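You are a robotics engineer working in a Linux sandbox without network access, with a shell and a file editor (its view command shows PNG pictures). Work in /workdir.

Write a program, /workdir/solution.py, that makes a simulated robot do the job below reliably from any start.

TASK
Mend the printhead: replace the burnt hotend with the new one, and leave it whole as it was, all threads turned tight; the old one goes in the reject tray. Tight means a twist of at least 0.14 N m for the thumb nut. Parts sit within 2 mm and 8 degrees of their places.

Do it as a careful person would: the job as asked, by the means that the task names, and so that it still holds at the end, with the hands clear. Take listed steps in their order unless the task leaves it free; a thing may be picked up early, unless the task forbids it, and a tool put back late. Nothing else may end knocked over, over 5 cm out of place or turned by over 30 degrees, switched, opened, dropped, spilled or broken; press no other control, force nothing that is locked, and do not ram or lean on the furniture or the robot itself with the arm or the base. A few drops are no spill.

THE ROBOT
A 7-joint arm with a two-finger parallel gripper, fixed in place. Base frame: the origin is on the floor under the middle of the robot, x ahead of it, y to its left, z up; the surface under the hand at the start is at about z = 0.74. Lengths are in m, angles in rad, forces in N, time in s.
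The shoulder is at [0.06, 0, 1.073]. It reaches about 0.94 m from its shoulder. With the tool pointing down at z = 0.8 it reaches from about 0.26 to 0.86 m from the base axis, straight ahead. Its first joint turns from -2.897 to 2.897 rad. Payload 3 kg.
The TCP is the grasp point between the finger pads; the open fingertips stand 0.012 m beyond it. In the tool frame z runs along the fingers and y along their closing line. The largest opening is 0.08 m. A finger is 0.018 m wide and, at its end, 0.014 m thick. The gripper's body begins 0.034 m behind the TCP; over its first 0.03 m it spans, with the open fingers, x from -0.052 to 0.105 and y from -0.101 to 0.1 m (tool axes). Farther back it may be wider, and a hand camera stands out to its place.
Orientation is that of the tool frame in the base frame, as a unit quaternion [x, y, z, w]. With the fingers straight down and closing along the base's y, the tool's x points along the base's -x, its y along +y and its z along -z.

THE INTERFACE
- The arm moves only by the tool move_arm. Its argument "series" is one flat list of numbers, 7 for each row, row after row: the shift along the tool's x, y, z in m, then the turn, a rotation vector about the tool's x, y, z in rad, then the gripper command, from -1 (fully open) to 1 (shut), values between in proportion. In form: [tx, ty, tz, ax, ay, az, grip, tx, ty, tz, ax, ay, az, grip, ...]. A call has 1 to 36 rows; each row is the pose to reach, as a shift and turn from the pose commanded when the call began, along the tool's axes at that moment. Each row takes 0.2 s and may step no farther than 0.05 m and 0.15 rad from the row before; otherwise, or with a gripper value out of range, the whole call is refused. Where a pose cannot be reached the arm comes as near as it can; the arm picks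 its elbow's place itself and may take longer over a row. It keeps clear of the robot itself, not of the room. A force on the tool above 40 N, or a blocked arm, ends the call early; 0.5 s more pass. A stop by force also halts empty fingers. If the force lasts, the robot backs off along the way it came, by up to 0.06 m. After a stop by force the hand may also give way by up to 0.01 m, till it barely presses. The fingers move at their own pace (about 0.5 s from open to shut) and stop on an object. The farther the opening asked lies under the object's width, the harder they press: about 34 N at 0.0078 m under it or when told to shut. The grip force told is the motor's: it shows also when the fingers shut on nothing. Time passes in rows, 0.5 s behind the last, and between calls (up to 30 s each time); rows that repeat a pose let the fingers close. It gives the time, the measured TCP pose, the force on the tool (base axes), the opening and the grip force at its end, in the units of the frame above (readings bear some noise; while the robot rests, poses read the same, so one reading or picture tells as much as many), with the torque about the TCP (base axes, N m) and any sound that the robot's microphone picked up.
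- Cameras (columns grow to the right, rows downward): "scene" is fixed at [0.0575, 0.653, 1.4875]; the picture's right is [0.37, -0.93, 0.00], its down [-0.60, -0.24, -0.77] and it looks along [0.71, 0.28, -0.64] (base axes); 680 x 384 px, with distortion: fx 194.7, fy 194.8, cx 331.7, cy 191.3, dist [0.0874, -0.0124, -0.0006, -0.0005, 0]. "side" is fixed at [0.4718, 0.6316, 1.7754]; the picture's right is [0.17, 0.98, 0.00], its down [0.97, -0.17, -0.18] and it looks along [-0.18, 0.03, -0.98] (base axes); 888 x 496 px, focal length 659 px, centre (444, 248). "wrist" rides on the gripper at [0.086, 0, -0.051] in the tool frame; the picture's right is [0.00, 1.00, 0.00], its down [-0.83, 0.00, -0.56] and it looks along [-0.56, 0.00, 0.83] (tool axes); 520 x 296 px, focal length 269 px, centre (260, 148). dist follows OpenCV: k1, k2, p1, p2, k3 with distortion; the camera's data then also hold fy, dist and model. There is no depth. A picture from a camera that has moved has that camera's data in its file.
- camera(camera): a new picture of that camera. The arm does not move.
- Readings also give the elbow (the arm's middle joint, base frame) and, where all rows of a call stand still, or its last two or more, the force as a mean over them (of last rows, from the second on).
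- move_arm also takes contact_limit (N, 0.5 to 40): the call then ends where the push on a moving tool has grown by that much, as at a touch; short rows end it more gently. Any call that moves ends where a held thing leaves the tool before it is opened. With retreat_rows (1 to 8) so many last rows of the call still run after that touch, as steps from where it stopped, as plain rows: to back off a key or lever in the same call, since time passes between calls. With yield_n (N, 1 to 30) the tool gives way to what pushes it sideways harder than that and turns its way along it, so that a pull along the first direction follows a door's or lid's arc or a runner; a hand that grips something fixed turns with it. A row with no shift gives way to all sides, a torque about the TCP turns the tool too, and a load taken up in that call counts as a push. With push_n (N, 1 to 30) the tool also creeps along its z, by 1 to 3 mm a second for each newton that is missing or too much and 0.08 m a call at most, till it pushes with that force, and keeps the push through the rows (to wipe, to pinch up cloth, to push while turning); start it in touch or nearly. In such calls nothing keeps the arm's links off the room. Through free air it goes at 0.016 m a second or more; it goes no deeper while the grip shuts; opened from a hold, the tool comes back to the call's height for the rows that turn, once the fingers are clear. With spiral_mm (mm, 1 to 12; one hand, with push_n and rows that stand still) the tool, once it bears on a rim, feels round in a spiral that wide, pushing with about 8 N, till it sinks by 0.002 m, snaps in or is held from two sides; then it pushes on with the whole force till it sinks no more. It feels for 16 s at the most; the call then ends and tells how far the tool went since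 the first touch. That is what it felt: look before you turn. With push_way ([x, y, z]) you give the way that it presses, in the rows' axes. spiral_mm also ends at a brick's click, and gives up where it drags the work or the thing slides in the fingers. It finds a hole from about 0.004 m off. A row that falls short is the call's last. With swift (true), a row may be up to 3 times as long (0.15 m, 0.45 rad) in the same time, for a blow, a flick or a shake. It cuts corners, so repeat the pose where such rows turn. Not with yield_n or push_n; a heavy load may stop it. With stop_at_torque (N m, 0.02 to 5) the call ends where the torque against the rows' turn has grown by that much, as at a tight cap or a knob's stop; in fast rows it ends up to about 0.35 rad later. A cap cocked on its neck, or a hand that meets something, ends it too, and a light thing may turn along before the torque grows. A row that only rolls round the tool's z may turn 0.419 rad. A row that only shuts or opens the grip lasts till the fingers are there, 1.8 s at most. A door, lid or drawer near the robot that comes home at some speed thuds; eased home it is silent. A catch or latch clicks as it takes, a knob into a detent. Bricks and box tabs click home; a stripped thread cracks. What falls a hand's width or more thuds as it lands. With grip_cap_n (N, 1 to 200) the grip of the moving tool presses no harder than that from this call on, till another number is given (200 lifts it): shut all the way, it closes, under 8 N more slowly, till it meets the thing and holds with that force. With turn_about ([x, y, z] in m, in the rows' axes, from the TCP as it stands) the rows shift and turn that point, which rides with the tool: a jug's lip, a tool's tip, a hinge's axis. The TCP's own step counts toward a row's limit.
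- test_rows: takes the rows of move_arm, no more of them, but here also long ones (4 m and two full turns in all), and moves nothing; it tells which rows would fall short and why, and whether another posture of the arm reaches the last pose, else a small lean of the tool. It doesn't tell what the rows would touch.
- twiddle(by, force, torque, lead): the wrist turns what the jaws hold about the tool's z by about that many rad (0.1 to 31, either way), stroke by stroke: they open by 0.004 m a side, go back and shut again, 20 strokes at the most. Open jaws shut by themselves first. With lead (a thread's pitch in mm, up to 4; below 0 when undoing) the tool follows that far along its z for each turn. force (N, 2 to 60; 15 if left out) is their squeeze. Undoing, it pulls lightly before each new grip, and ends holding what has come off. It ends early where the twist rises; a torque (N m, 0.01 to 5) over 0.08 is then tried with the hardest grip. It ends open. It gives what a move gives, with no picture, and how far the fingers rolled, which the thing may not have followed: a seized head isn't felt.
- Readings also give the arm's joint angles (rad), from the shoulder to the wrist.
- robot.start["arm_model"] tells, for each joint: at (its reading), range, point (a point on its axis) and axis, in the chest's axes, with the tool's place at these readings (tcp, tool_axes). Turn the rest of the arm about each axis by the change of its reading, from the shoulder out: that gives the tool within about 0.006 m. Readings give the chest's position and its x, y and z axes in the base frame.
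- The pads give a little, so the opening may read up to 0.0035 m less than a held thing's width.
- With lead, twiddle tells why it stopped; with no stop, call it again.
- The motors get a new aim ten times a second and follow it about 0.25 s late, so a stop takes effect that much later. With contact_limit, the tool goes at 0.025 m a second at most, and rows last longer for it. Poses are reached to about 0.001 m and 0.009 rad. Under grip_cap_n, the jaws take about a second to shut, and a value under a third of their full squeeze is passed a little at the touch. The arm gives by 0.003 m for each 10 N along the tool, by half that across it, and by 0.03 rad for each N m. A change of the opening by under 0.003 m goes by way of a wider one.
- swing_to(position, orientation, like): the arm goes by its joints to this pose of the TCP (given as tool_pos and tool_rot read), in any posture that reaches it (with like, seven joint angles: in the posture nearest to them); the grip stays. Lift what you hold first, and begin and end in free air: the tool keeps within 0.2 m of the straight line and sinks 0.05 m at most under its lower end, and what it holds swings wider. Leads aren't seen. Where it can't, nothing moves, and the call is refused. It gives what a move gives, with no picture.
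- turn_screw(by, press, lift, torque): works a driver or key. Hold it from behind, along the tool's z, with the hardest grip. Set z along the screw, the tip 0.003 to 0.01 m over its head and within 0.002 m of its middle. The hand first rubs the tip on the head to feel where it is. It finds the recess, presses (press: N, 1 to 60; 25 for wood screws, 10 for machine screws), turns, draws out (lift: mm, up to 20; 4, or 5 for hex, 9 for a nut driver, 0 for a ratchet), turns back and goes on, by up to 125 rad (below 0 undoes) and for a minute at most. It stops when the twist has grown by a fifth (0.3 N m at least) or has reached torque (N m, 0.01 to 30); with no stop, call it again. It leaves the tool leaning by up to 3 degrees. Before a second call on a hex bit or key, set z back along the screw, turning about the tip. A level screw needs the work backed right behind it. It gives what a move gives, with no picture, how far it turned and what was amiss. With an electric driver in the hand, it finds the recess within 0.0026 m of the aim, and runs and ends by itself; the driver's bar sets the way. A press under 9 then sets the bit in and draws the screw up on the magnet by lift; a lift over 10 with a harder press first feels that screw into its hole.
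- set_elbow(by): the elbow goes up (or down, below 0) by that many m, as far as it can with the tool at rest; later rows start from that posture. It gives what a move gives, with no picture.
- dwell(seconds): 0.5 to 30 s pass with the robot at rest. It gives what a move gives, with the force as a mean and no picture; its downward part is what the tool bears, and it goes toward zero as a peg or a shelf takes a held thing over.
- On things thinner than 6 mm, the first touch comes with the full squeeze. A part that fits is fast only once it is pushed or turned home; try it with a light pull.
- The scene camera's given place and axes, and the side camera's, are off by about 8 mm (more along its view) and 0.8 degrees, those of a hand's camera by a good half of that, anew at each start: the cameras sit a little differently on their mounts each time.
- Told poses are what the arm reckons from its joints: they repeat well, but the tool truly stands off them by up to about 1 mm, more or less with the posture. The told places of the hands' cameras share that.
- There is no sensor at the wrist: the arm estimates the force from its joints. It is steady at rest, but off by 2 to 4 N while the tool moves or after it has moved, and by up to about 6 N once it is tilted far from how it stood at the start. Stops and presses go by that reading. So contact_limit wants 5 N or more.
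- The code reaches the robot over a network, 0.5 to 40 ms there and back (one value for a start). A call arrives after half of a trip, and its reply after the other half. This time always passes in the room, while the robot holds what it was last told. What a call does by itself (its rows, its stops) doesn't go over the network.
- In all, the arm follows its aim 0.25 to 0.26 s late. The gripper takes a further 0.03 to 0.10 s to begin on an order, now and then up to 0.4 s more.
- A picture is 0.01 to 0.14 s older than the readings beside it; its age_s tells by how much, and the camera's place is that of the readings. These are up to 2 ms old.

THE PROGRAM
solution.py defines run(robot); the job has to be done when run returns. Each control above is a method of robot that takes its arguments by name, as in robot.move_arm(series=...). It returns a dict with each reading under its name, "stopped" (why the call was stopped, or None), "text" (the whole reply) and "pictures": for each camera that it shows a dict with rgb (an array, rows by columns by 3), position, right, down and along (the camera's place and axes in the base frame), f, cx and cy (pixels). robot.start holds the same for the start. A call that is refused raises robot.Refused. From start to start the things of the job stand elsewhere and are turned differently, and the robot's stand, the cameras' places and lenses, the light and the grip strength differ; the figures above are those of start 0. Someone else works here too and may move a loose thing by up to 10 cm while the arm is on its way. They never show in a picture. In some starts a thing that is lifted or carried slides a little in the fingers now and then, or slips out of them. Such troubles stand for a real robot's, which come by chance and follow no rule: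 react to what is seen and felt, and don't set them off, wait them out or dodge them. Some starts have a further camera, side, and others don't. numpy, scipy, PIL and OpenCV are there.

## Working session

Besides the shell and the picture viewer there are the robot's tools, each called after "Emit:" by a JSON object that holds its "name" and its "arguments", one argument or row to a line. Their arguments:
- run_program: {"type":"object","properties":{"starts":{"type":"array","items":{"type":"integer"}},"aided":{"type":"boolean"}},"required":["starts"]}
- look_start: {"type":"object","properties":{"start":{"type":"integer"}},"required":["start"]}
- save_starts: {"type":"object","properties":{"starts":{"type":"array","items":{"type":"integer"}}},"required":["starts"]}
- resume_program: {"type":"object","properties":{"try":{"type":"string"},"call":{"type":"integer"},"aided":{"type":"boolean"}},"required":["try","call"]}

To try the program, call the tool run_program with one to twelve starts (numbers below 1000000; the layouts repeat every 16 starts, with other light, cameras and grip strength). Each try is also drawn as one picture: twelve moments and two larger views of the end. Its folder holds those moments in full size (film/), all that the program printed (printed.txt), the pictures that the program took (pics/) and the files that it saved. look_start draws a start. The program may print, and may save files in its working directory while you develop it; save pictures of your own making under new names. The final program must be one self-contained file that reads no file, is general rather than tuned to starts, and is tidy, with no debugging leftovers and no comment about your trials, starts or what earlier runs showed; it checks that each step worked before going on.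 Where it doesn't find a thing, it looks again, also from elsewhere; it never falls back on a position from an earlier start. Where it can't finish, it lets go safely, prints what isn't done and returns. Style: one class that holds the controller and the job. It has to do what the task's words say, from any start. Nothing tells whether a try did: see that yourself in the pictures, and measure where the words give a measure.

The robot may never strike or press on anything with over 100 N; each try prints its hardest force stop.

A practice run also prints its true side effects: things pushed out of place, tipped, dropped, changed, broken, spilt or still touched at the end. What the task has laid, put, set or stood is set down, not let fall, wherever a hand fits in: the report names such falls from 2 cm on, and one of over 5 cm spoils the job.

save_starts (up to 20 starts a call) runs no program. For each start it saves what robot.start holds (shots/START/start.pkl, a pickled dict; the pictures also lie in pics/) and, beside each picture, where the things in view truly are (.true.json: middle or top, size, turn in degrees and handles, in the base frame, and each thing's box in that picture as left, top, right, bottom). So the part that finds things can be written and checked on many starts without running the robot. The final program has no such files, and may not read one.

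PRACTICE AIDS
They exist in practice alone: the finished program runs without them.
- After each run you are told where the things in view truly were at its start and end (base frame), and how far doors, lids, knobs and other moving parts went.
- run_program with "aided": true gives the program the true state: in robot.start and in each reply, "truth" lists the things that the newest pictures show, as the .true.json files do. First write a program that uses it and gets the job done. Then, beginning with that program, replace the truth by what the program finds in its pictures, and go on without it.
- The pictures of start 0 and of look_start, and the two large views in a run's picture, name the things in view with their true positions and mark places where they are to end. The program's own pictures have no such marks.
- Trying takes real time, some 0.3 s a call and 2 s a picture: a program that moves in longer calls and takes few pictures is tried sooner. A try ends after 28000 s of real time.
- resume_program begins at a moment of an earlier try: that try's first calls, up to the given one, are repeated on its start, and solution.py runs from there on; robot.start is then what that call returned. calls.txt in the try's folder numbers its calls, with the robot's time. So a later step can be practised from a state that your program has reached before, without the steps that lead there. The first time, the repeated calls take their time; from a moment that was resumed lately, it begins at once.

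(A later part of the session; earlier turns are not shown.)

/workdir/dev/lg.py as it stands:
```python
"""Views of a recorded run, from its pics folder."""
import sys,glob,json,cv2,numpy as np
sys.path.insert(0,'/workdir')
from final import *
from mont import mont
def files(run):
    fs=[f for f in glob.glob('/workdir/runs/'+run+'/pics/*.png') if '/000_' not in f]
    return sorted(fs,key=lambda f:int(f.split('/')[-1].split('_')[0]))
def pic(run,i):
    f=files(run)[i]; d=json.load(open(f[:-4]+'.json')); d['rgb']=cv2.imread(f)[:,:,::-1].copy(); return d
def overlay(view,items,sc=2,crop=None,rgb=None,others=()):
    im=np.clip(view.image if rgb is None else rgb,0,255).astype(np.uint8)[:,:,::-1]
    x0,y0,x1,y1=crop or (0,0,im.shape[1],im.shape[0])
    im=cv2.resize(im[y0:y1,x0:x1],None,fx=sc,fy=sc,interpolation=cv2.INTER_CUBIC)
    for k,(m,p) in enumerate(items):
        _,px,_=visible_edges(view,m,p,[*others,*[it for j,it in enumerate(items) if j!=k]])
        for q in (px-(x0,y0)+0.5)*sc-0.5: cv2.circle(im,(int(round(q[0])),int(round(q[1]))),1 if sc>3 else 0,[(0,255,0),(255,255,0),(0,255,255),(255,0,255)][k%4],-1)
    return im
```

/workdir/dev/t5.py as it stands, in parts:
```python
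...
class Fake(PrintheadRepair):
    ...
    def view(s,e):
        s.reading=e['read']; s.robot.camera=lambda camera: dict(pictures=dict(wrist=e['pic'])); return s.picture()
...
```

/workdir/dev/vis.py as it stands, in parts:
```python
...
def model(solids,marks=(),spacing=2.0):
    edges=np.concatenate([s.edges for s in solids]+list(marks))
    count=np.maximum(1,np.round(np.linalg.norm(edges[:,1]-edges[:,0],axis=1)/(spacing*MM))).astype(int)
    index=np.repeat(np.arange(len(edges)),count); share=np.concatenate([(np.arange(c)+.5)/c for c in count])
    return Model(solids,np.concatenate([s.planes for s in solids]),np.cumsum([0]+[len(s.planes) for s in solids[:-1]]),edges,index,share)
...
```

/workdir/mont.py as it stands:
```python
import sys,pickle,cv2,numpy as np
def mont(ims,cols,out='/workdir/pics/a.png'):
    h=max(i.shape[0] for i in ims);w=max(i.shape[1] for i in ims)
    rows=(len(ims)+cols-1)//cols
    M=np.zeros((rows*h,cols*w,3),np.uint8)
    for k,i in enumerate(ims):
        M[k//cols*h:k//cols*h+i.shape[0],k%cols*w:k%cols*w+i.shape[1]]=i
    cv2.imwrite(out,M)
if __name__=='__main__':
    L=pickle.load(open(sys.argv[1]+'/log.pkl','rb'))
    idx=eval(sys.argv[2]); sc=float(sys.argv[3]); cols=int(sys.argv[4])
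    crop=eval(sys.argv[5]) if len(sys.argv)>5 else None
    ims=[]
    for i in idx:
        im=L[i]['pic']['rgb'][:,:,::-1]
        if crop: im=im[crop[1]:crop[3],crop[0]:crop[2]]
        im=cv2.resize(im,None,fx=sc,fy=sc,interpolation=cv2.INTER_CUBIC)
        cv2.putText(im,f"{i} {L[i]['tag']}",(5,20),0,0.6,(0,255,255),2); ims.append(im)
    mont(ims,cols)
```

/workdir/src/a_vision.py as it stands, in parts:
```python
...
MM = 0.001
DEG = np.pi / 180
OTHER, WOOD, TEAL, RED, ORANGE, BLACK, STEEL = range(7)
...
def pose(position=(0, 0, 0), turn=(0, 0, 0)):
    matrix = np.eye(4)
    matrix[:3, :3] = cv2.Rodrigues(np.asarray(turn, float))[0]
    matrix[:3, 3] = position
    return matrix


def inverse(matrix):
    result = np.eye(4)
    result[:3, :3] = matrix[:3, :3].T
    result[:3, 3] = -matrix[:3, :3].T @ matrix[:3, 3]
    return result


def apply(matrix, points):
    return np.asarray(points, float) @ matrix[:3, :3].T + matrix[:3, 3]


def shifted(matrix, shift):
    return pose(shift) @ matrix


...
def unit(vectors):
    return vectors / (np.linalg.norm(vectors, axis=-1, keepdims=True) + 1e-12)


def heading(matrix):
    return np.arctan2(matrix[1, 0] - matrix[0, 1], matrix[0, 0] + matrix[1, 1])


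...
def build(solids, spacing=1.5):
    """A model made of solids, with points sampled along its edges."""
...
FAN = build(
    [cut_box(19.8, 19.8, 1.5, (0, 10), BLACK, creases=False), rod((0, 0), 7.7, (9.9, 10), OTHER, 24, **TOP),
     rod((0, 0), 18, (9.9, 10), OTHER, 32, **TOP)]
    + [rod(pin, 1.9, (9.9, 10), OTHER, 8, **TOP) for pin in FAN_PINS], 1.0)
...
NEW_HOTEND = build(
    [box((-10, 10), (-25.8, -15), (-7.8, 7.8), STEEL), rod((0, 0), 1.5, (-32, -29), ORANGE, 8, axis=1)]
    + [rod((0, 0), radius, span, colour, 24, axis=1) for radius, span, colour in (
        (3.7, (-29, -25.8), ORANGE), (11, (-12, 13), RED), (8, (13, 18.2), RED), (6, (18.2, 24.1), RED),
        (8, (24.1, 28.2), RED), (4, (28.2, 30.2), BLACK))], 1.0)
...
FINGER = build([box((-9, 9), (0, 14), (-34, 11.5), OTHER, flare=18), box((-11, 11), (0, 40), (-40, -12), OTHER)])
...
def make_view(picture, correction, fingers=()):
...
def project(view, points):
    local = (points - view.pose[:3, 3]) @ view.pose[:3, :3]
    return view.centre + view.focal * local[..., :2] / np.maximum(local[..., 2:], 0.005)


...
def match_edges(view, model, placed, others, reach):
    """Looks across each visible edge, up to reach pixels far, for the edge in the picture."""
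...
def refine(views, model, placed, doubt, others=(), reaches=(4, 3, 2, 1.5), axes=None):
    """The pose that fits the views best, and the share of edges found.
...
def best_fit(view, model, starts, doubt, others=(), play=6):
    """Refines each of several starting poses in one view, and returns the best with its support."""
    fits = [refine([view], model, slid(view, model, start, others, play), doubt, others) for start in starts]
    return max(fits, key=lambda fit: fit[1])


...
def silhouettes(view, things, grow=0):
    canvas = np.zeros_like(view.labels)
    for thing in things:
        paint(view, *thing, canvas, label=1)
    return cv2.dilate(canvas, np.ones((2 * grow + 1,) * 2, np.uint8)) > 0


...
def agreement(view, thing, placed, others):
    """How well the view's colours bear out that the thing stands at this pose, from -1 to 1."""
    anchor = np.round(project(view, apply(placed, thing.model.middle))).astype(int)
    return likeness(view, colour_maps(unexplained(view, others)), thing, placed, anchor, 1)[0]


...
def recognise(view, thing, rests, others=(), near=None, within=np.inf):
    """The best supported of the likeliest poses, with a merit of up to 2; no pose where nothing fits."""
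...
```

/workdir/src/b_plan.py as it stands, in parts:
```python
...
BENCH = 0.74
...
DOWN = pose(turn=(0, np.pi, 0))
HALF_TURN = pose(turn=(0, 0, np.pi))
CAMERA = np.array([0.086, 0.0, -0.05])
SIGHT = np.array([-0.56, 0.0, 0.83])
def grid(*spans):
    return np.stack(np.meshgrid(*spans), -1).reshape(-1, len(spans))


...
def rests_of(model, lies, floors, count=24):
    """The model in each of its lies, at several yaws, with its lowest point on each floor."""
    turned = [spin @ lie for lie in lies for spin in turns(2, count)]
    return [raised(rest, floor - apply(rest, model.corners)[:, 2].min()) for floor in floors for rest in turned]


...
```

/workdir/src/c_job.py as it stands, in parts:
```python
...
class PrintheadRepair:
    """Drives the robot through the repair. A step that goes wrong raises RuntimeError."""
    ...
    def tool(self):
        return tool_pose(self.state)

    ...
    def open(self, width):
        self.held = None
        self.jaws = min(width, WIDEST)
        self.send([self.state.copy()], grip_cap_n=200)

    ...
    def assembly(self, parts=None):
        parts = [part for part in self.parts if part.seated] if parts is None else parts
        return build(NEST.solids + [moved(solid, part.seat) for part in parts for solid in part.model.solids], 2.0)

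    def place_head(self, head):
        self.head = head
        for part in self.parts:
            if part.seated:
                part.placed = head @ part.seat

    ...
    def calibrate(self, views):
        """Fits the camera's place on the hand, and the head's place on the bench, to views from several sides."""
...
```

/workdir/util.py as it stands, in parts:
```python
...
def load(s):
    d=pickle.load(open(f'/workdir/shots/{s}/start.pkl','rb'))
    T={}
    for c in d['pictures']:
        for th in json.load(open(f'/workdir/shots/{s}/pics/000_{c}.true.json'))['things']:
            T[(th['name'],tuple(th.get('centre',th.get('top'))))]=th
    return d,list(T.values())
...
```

View /workdir/pics/a.png

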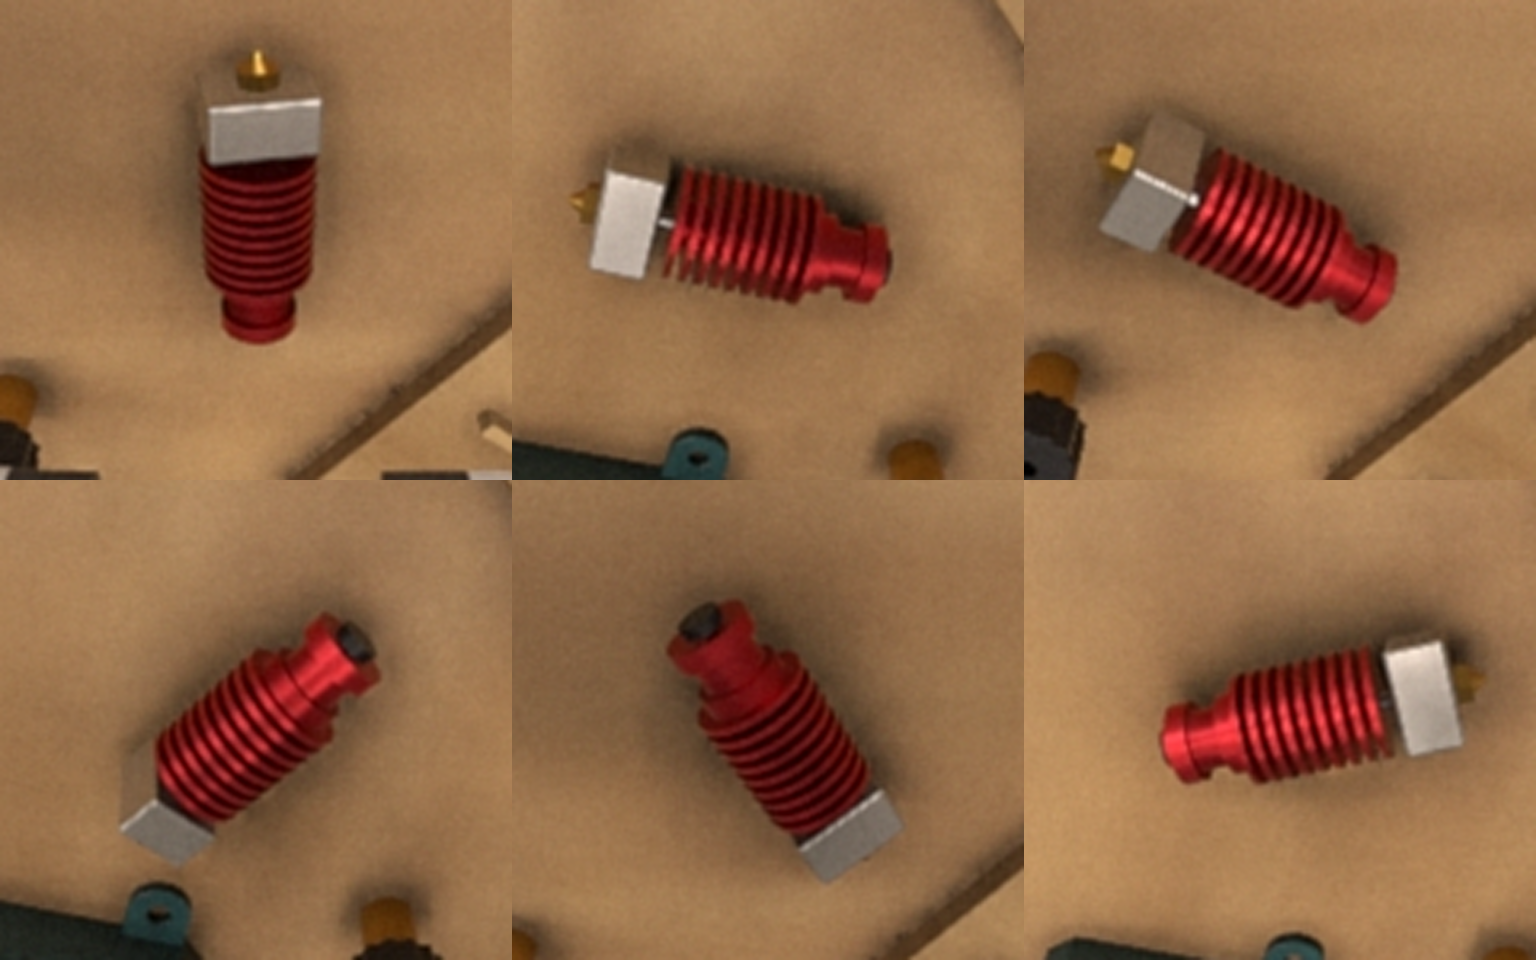

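```bash
cd /workdir; cat >> dev/lg.py <<'E'
def calibrated(run):
    """A job with head and correction, from the survey's pictures."""
    import os,pickle
    J=PrintheadRepair(Record(start=dict(tool_pos=[.4,0,1],tool_rot=[0,1,0,0])))
    for p in J.parts: p.seated=p.sure=p is not J.new
    c=f'/tmp/cal_{run}.pkl'
    if not os.path.exists(c):
        whole=Record(model=J.assembly(),colour=TEAL); vs=[view_of(run,i,np.eye(4)) for i in (1,6,7,8,9)]
        _,placed=recognise(vs[0],whole,rests_of(whole.model,[np.eye(4)],[BENCH],36))
        placed,_=best_fit(vs[0],whole.model,[placed,placed@HALF_TURN@pose((0,1.5*MM,0))],(5,5,5,.1,.1,4),play=3)
        J.place_head(pose((*placed[:2,3],0.7394),(0,0,heading(placed)))); J.calibrate(vs); J.calibrate(vs)
        pickle.dump((J.head,J.correction),open(c,'wb'))
    h,J.correction=pickle.load(open(c,'rb')); J.place_head(h); return J
def view_of(run,i,corr,width=0.03):
    p=pic(run,i); v=make_view(p,corr); v.rgb=p['rgb']
    cam=pose(CAMERA); cam[:3,:3]=np.c_[[0,1,0],np.cross(unit(SIGHT),[0,1,0])*-1,unit(SIGHT)]
    if np.linalg.det(cam[:3,:3])<0: cam[:3,1]*=-1
    v.tool=v.told@inverse(cam); v.fingers=[(FINGER,v.tool@f@pose((0,width/2,0))) for f in (np.eye(4),HALF_TURN)]
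    return v
def fmt(J,T):
    L=inverse(J.head)@T; return '%s %s'%((L[:3,3]*1000).round(1).tolist(),Rotation.from_matrix(L[:3,:3]).as_euler('ZXY',degrees=True).round(1).tolist())
E
cat > dev/t6.py <<'E'
import sys; sys.path[:0]=['/workdir','/workdir/dev']
from lg import *
run='014_start13'; J=calibrated(run); ims=[]
for (a,b),(x,y,yaw) in (((42,43),(-59.1,-175.2,0.5)),((48,49),(-45.7,-161.2,60.6)),((54,55),(-66.3,-179.5,-151.5))):
    vs=[view_of(run,i,J.correction) for i in (a,b)]; res=[]
    for roll in range(-90,90,15):
        T=J.head@pose(np.array([x,y,11])*MM,(0,0,yaw*DEG))@pose(turn=(0,roll*DEG,0))
        P,s=refine(vs,NEW_HOTEND,T,(3,3,3,10,10,10),(),(6,4,3,2,1.5))
        c=np.mean([agreement(v,J.new,P,()) for v in vs]); print(roll,fmt(J,P),round(s,3),round(c,3)); res.append((s+.5*c,P))
    P=max(res,key=lambda r:r[0])[1]
    for v in vs:
        u,w=project(v,P[:3,3]).astype(int); ims.append(overlay(v,[(NEW_HOTEND,P)],3.2,(u-80,w-75,u+80,w+75),v.rgb))
    print()
mont(ims,3)
E
python3 dev/t6.py
```

```text
-90 [-59.2, -175.3, 11.1] [0.2, 0.6, -89.3] 0.728 0.62
-75 [-59.2, -175.3, 11.1] [0.2, 0.4, -76.1] 0.682 0.63
-60 [-59.2, -175.3, 11.1] [0.3, 0.5, -59.2] 0.697 0.621
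-45 [-59.2, -175.3, 11.2] [0.4, 0.2, -52.6] 0.708 0.613
-30 [-59.2, -175.3, 11.2] [0.4, 0.3, -10.0] 0.781 0.592
-15 [-59.2, -175.3, 11.2] [0.4, 0.3, -9.6] 0.783 0.596
0 [-59.2, -175.3, 11.1] [0.4, 0.3, -9.3] 0.783 0.596
15 [-59.3, -175.3, 11.1] [0.1, 0.4, 11.5] 0.719 0.577
30 [-59.2, -175.3, 11.2] [0.4, 0.2, 23.0] 0.722 0.613
45 [-59.2, -175.3, 11.1] [0.2, 0.4, 54.3] 0.695 0.648
60 [-59.1, -175.2, 11.0] [0.5, 0.6, 67.6] 0.733 0.672
75 [-59.2, -175.3, 11.2] [0.3, 0.3, 76.6] 0.72 0.671

-90 [-45.7, -161.3, 11.1] [60.4, 0.7, -85.1] 0.827 0.646
-75 [-45.7, -161.3, 11.1] [60.4, 0.6, -79.5] 0.812 0.645
-60 [-45.7, -161.3, 11.0] [60.4, 0.9, -79.1] 0.825 0.649
-45 [-45.8, -161.0, 10.7] [61.0, 1.6, -57.7] 0.745 0.583
-30 [-45.7, -161.1, 10.9] [61.0, 1.1, -18.5] 0.76 0.67
-15 [-45.7, -161.1, 10.9] [60.9, 1.1, -12.9] 0.756 0.65
0 [-45.8, -161.0, 10.6] [61.0, 1.6, -9.2] 0.738 0.652
15 [-45.8, -160.9, 10.5] [61.3, 1.8, 18.3] 0.767 0.636
30 [-45.7, -161.1, 10.9] [61.0, 1.1, 24.3] 0.764 0.634
45 [-45.7, -161.1, 10.9] [60.8, 1.1, 32.6] 0.739 0.595
60 [-45.7, -161.2, 11.0] [60.7, 1.0, 86.7] 0.77 0.673
75 [-45.7, -161.3, 11.1] [60.4, 0.7, 94.8] 0.826 0.645

-90 [-66.3, -179.5, 10.5] [-151.5, 3.5, -78.1] 0.763 0.847
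-75 [-66.3, -179.5, 10.5] [-151.7, 3.6, -77.2] 0.755 0.843
-60 [-66.4, -179.4, 10.6] [-151.4, 3.0, -55.9] 0.752 0.776
-45 [-66.4, -179.4, 10.6] [-151.4, 2.9, -55.6] 0.753 0.775
-30 [-66.3, -179.4, 10.5] [-151.5, 3.4, -29.8] 0.729 0.796
-15 [-66.4, -179.5, 10.4] [-151.4, 3.7, -17.7] 0.701 0.777
0 [-66.6, -179.3, 10.8] [-150.9, 2.1, 19.5] 0.754 0.826
15 [-66.7, -179.3, 10.9] [-150.8, 1.8, 20.0] 0.753 0.824
30 [-66.7, -179.3, 10.9] [-150.7, 1.9, 22.4] 0.773 0.83
45 [-66.6, -179.4, 10.8] [-151.0, 2.2, 27.5] 0.754 0.832
60 [-66.3, -179.5, 10.3] [-151.6, 4.0, 48.8] 0.684 0.79
75 [-66.4, -179.5, 10.6] [-151.3, 3.2, 95.6] 0.737 0.822
```

View /workdir/pics/a.png

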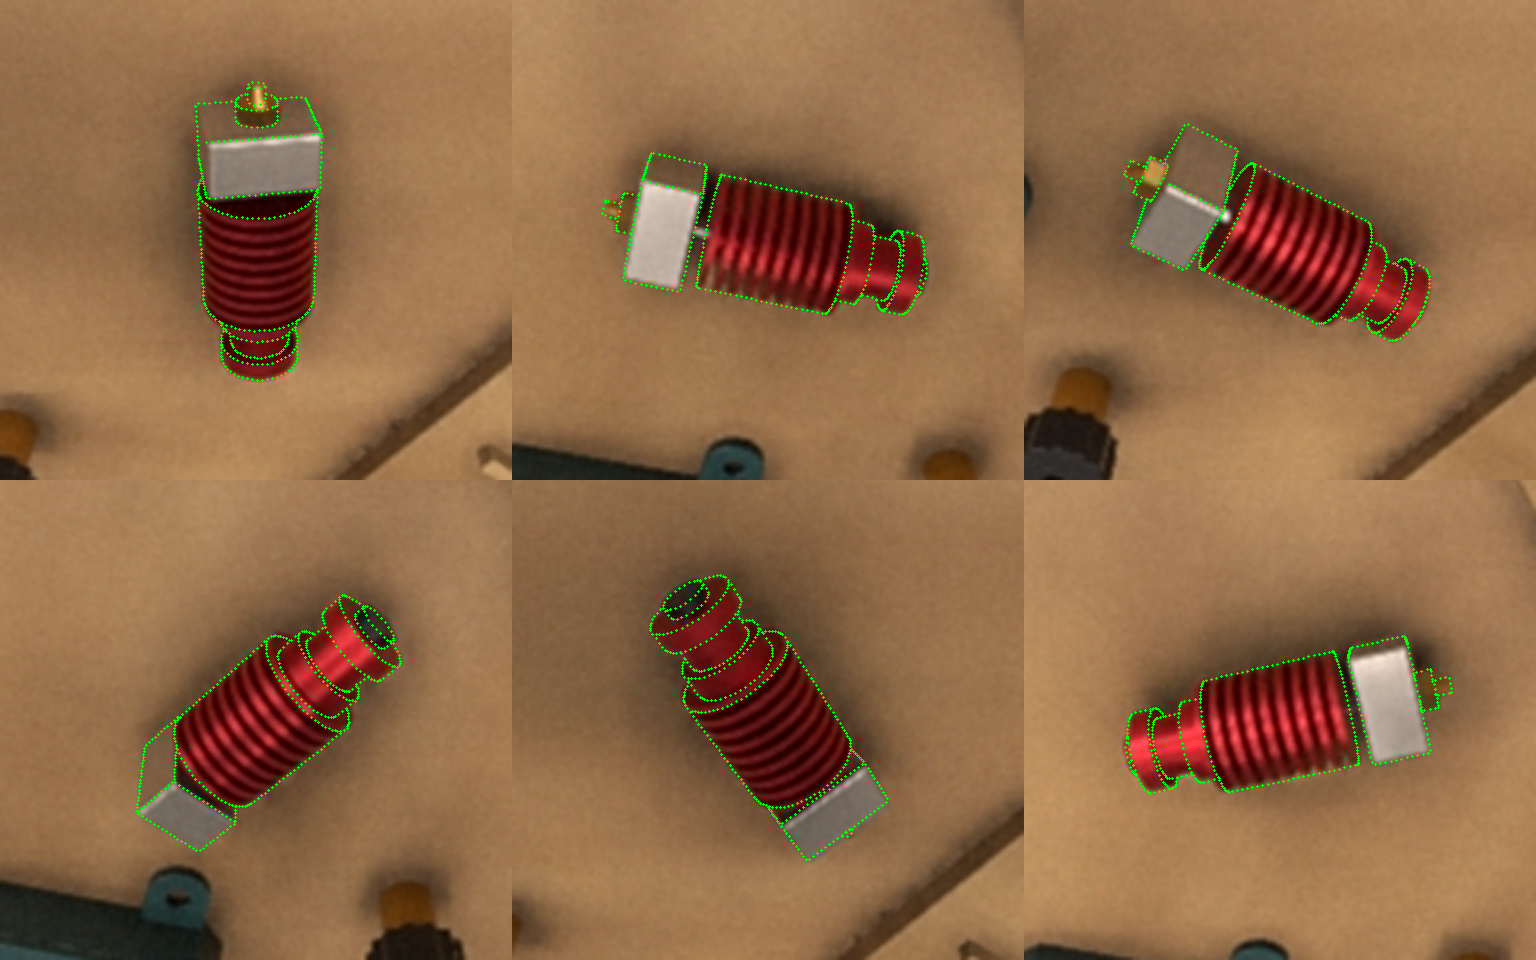

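```bash
cd /workdir; grep -n "locate(new hotend)" -A7 runs/014_start13/trace.txt | grep "0.16, 0.7884" | sed 's/.*pic //' | tr '\n' ' '; grep "measure() =" runs/014_start13/trace.txt | cut -c1-90 | head -14; cat > dev/t6.py <<'E'
import sys; sys.path[:0]=['/workdir','/workdir/dev']
from lg import *
import re
def explained(view,model,placed,others=()):
    e=match_edges(view,model,placed,others,1.5)
    near=np.abs(((project(view,apply(placed,e.points))-e.pixels)*e.normals).sum(1))<0.8
    def cover(px,w):
        c=np.zeros(np.array(view.labels.shape)//3+2,np.float32); i=np.round(px/3).astype(int); np.maximum.at(c,(i[:,1],i[:,0]),w); return c.sum()
    return cover(e.pixels,e.weights*near),cover(e.pixels,np.ones(len(near)))
BLOCK=build(NEW_HOTEND.solids[:1],0.5); REST=build(NEW_HOTEND.solids[1:])
def faces(view,P):
    u=project(view,apply(P,grid((-.0135,0,.0135),(-.0265,-.0145),(-.0135,0,.0135))))
    m=np.zeros_like(view.labels); cv2.fillConvexPoly(m,cv2.convexHull(u.astype(np.int32)),1); m=(m>0)&~silhouettes(view,[(REST,P)],1); return m
def variance(view,P,m):
    ys,xs=np.nonzero(m); d=np.c_[(xs-view.centre[0])/view.focal,(ys-view.centre[1])/view.focal,np.ones(len(xs))]@view.pose[:3,:3].T@P[:3,:3]
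    eye=apply(inverse(P),view.pose[:3,3]); rate=d@BLOCK.normals.T; t=(BLOCK.levels-BLOCK.normals@eye)/rate
    en=np.where(rate<0,t,-9); lv=np.where(rate>0,t,9).min(1); f=np.where(lv>en.max(1),en.argmax(1),9)
    c=np.log(view.image[ys,xs]+10); return sum(((c[f==k]-c[f==k].mean(0))**2).sum() for k in np.unique(f))/((c-c.mean(0))**2).sum()
for run in ('014_start13','014_start6','014_start9','014_start15'):
  J=calibrated(run); txt=open('runs/'+run+'/trace.txt').read()
  for m in re.finditer(r'> measure\(new hotend.*?pic (\d+).*?pic (\d+).*?measure\(\) = (\w+)\(\[(.*?)\] (.*?)\)',txt,re.S):
    if m[3]!='pose': continue
    vs=[view_of(run,int(i),J.correction) for i in (m[1],m[2])]; res=[]
    p=np.array(eval(m[4])); a=eval(m[5][4:]); masks=None
    for roll in range(-90,90,30):
        T=J.head@pose(p*MM,(0,0,a[0]*DEG))@pose(turn=(a[1]*DEG,0,0))@pose(turn=(0,roll*DEG,0))
        P,s=refine(vs,NEW_HOTEND,T,(3,3,3,10,10,10),(),(6,4,3,2,1.5))
        masks=masks or [faces(v,P) for v in vs]
        h,n=np.sum([explained(v,NEW_HOTEND,P) for v in vs],0); hb,nb=np.sum([explained(v,BLOCK,P,[(REST,P)]) for v in vs],0)
        r=Rotation.from_matrix((inverse(J.head)@P)[:3,:3]).as_euler('ZXY',degrees=True)[2]
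        res.append(((r+90)%180-90,s,h-.3*n,hb-.3*nb,-np.mean([variance(v,P,k) for v,k in zip(vs,masks)])))
    R=np.array(res); out=[]
    for k in (1,2,3,4):
        b=R[R[:,k].argmax()]; o=R[np.abs((R[:,0]-b[0]+90)%180-90)>12]; out.append('%6.1f (%.2f vs %.2f)'%(b[0],b[k],o[:,k].max()))
    print(run[9:],m[1],a[2],'|',' '.join(out))
E
python3 dev/t6.py
```

```text
11 12 42 43 48 49 54 55 60 61 66 67 72 73 78 79 84 85 90 91 96 97     measure() = tool([-115.4, -142.0, 22.3] yaw -176.8 lean 6.6)
      measure() = pose([-59.1, -175.2, 11.0] zxy [0.5, 0.6, 67.5])
      measure() = pose([-45.7, -161.2, 11.0] zxy [60.6, 0.9, -88.3])
      measure() = pose([-66.3, -179.5, 10.5] zxy [-151.5, 3.5, -78.4])
      measure() = pose([-47.4, -164.7, 11.3] zxy [-119.6, 1.0, 99.0])
      measure() = tool([-48.5, -167.5, 11.7] yaw -119.5 lean 19.4)
      measure() = pose([-63.9, -173.4, 11.2] zxy [0.8, 0.5, 59.6])
      measure() = pose([-46.6, -161.2, 11.3] zxy [60.7, 0.7, -89.0])
      measure() = pose([-66.3, -180.0, 10.8] zxy [-151.0, 2.9, -84.4])
      measure() = pose([-47.0, -164.9, 11.7] zxy [-120.7, 0.6, 98.6])
      measure() = pose([-48.5, -167.0, 11.3] zxy [-119.9, 0.7, 10.9])
13 42 67.5 |  -10.0 (0.78 vs 0.73)  -10.0 (148.44 vs 132.85)   -9.3 (23.48 vs 11.48)  -10.0 (-0.26 vs -0.45)
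13 48 -88.3 |  -85.1 (0.83 vs 0.77)  -85.1 (170.88 vs 155.16)  -85.1 (37.04 vs 11.47)  -85.1 (-0.32 vs -0.54)
13 54 -78.4 |  -79.9 (0.76 vs 0.75)  -79.9 (135.59 vs 129.36)  -55.9 (19.20 vs 16.88)   26.0 (-0.43 vs -0.57)
13 60 99.0 |  -81.0 (0.76 vs 0.69)  -81.0 (158.85 vs 125.57)  -81.0 (49.17 vs -1.88)  -80.1 (-0.26 vs -0.42)
13 72 59.6 |  -18.7 (0.77 vs 0.74)  -18.7 (159.74 vs 139.43)  -20.9 (44.13 vs 21.22)  -18.7 (-0.27 vs -0.51)
13 78 -89.0 |  -87.8 (0.82 vs 0.77)  -82.6 (169.07 vs 147.09)  -87.8 (31.78 vs 3.84)  -87.8 (-0.32 vs -0.47)
13 84 -84.4 |   18.3 (0.80 vs 0.78)   18.3 (156.80 vs 147.18)   16.5 (35.22 vs 17.49)   18.3 (-0.38 vs -0.61)
13 90 98.6 |  -81.4 (0.77 vs 0.70)  -81.4 (159.57 vs 121.93)  -81.4 (49.85 vs 2.72)  -81.4 (-0.29 vs -0.40)
13 96 10.9 |   10.3 (0.75 vs 0.70)    9.9 (172.61 vs 142.36)   10.3 (44.46 vs 8.14)   10.3 (-0.25 vs -0.45)
6 11 0.5 |    0.4 (0.82 vs 0.73)    0.4 (153.08 vs 114.73)    0.4 (40.22 vs 2.67)    0.4 (-0.30 vs -0.37)
9 11 -0.6 |   -0.7 (0.84 vs 0.74)   -0.7 (197.79 vs 163.74)   -0.7 (54.47 vs 9.35)   -0.7 (-0.31 vs -0.52)
```

```bash
cd /workdir; cat > dev/t6.py <<'E'
import sys; sys.path[:0]=['/workdir','/workdir/dev']
from lg import *
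import re,time
def blotchiness(view, model, poses):
    rows, columns = np.nonzero(silhouettes(view, [(model, placed) for placed in poses], 2) & ~silhouettes(view, view.fingers, 3))
    colours = np.log(view.image[rows, columns] + 10)
    rays = np.c_[(np.c_[columns, rows] - view.centre) / view.focal, np.ones(len(rows))] @ view.pose[:3, :3].T
    spreads = []
    for back in map(inverse, poses):
        rate = rays @ back[:3, :3].T @ model.normals.T + 1e-12
        reach = (model.levels - model.normals @ apply(back, view.pose[:3, 3])) / rate
        enter = np.maximum.reduceat(np.where(rate < 0, reach, 0), model.starts, axis=1)
        leave = np.minimum.reduceat(np.where(rate > 0, reach, 9), model.starts, axis=1)
        depth = np.where(leave > enter, enter, 9).min(1, keepdims=True)
        faces = np.where(depth[:, 0] < 9, np.abs(reach - depth).argmin(1), -1)
        spreads.append(sum(colours[faces == face].var(0).sum() * np.mean(faces == face) for face in np.unique(faces)))
    return np.array(spreads) / min(spreads)
for run in ('014_start13','014_start6','014_start9','014_start15'):
  J=calibrated(run); txt=open('runs/'+run+'/trace.txt').read()
  for m in re.finditer(r'> measure\((new hotend|clamp|fan)[^!>]*?pic (\d+)[^!>]*?pic (\d+)[^!>]*?measure\(\) = (\w+)\(\[(.*?)\] (.*?)\)',txt,re.S):
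    part={'new hotend':J.new,'clamp':J.clamp,'fan':J.fan}[m[1]]
    vs=[view_of(run,int(i),J.correction) for i in (m[2],m[3])]; res=[]; Ps=[]
    p=np.array(eval(m[5]))
    R0=Rotation.from_euler('ZXY',eval(m[6][4:]),degrees=True).as_rotvec() if m[4]=='pose' else Rotation.from_matrix((pose(turn=(0,0,float(m[6].split()[1])*DEG))@DOWN)[:3,:3]).as_rotvec()
    S=J.head@pose(p*MM,R0); mid=apply(S,part.model.middle)
    for lie in part.lies:
        T=shifted(S@lie,mid-apply(S@lie,part.model.middle))
        P,s=refine(vs,part.model,T,(3,3,3,10,10,10),(),(6,4,3,2,1.5)); Ps.append(P)
        r=Rotation.from_matrix((inverse(J.head)@P)[:3,:3]).as_euler('ZXY',degrees=True)[2]
        res.append(((r+90)%180-90 if part is J.new else np.degrees(np.arccos(P[2,2])),s))
    t=time.time(); b=np.mean([blotchiness(v,part.model,Ps) for v in vs],0)
    print(run[9:],m[1][:6],m[2],'|',' '.join('%5.0f:%.2f/%.2f'%(*res[k],b[k]) for k in np.argsort([-r[1]+x for r,x in zip(res,b)])),round(time.time()-t,1))
E
python3 dev/t6.py 2>&1 | grep -v Warn
```

```text
13 new ho 11 |     5:0.77/1.00     6:0.77/1.00    87:0.71/1.15   -72:0.67/1.11   -14:0.69/1.17    77:0.69/1.17 0.2
13 new ho 42 |   -10:0.78/1.00    -9:0.79/1.01    68:0.73/1.39    23:0.72/1.45   -89:0.73/1.49   -56:0.69/1.52 0.1
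13 new ho 48 |   -85:0.82/1.01   -88:0.81/1.00    24:0.77/1.09   -64:0.76/1.09   -18:0.76/1.12    -2:0.75/1.12 0.1
13 new ho 54 |    20:0.75/1.00   -78:0.76/1.10   -56:0.75/1.12   -84:0.74/1.13    40:0.70/1.15   -25:0.70/1.23 0.1
13 new ho 60 |   -82:0.76/1.00   -81:0.75/1.00    -4:0.63/1.20     8:0.61/1.23    29:0.69/1.35   -47:0.63/1.37 0.1
13 new ho 66 |    18:0.71/1.00    20:0.70/1.01   -80:0.66/1.23   -63:0.68/1.27    39:0.63/1.27   -34:0.64/1.38 0.1
13 new ho 72 |   -19:0.77/1.00   -21:0.77/1.02    84:0.73/1.34    60:0.74/1.41   -51:0.71/1.39    24:0.71/1.46 0.1
13 new ho 78 |   -89:0.82/1.00   -88:0.82/1.00   -78:0.76/1.05    21:0.75/1.09    16:0.74/1.08   -19:0.77/1.14 0.1
13 new ho 84 |    17:0.79/1.01    20:0.79/1.00   -84:0.78/1.16   -59:0.78/1.17   -21:0.70/1.29    62:0.70/1.30 0.2
13 new ho 90 |   -82:0.78/1.00   -81:0.77/1.00    -5:0.66/1.18    24:0.69/1.36    29:0.68/1.39   -47:0.64/1.42 0.1
13 new ho 96 |    10:0.75/1.00     6:0.72/1.01   -70:0.69/1.19    86:0.67/1.23    37:0.66/1.29   -38:0.66/1.32 0.1
6 new ho 11 |     0:0.82/1.00    -7:0.75/1.11    89:0.71/1.38    22:0.69/1.40    74:0.71/1.54   -61:0.70/1.58 0.1
6 fan 23 |   177:0.81/1.00     3:0.48/1.02 0.0
6 clamp 43 |   180:0.69/1.00     1:0.73/1.15    85:0.60/1.08    94:0.49/1.15 0.0
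9 new ho 11 |    -1:0.84/1.00    25:0.74/1.13    69:0.73/1.17    86:0.69/1.16   -72:0.73/1.21   -45:0.71/1.25 0.1
9 clamp 35 |     2:0.82/1.01   176:0.76/1.02    84:0.60/1.03    97:0.58/1.12 0.0
9 clamp 42 |    90:0.77/1.00   178:0.56/1.37    91:0.74/1.67     1:0.63/1.63 0.0
15 new ho 11 |    12:0.85/1.00    12:0.84/1.00    89:0.78/1.46   -67:0.75/1.48   -21:0.74/1.49    58:0.75/1.55 0.1
```

```bash
cd /workdir; cat > dev/t7.py <<'E'
import sys; sys.path[:0]=['/workdir','/workdir/dev']
from lg import *
run='014_start6'; J=calibrated(run); ims=[]
vs=[view_of(run,i,J.correction) for i in (23,24)]
S=J.head@pose(np.array([35.6,-71.7,25.3])*MM,(0,0,-2.3*DEG))
for d in (10,3):
  P,s=refine(vs,FAN,S,(3,3,3,d,d,d),(),(6,4,3,2,1.5)); print(fmt(J,P),s)
for v in vs:
    u,w=project(v,P[:3,3]).astype(int); ims.append(overlay(v,[(FAN,P)],3.2,(u-80,w-75,u+80,w+75),255*(v.rgb/255)**.6))
v=view_of(run,35,J.correction); ims.append(overlay(v,[],3.2,(320,0,480,150),255*(v.rgb/255)**.6))
mont(ims,3)
E
python3 dev/t7.py
```

```text
[33.3, -71.6, 24.9] [-2.2, -0.4, 2.9] 0.4843458831310272
[33.4, -71.6, 25.0] [-2.2, -0.4, 2.7] 0.4814894497394562
```

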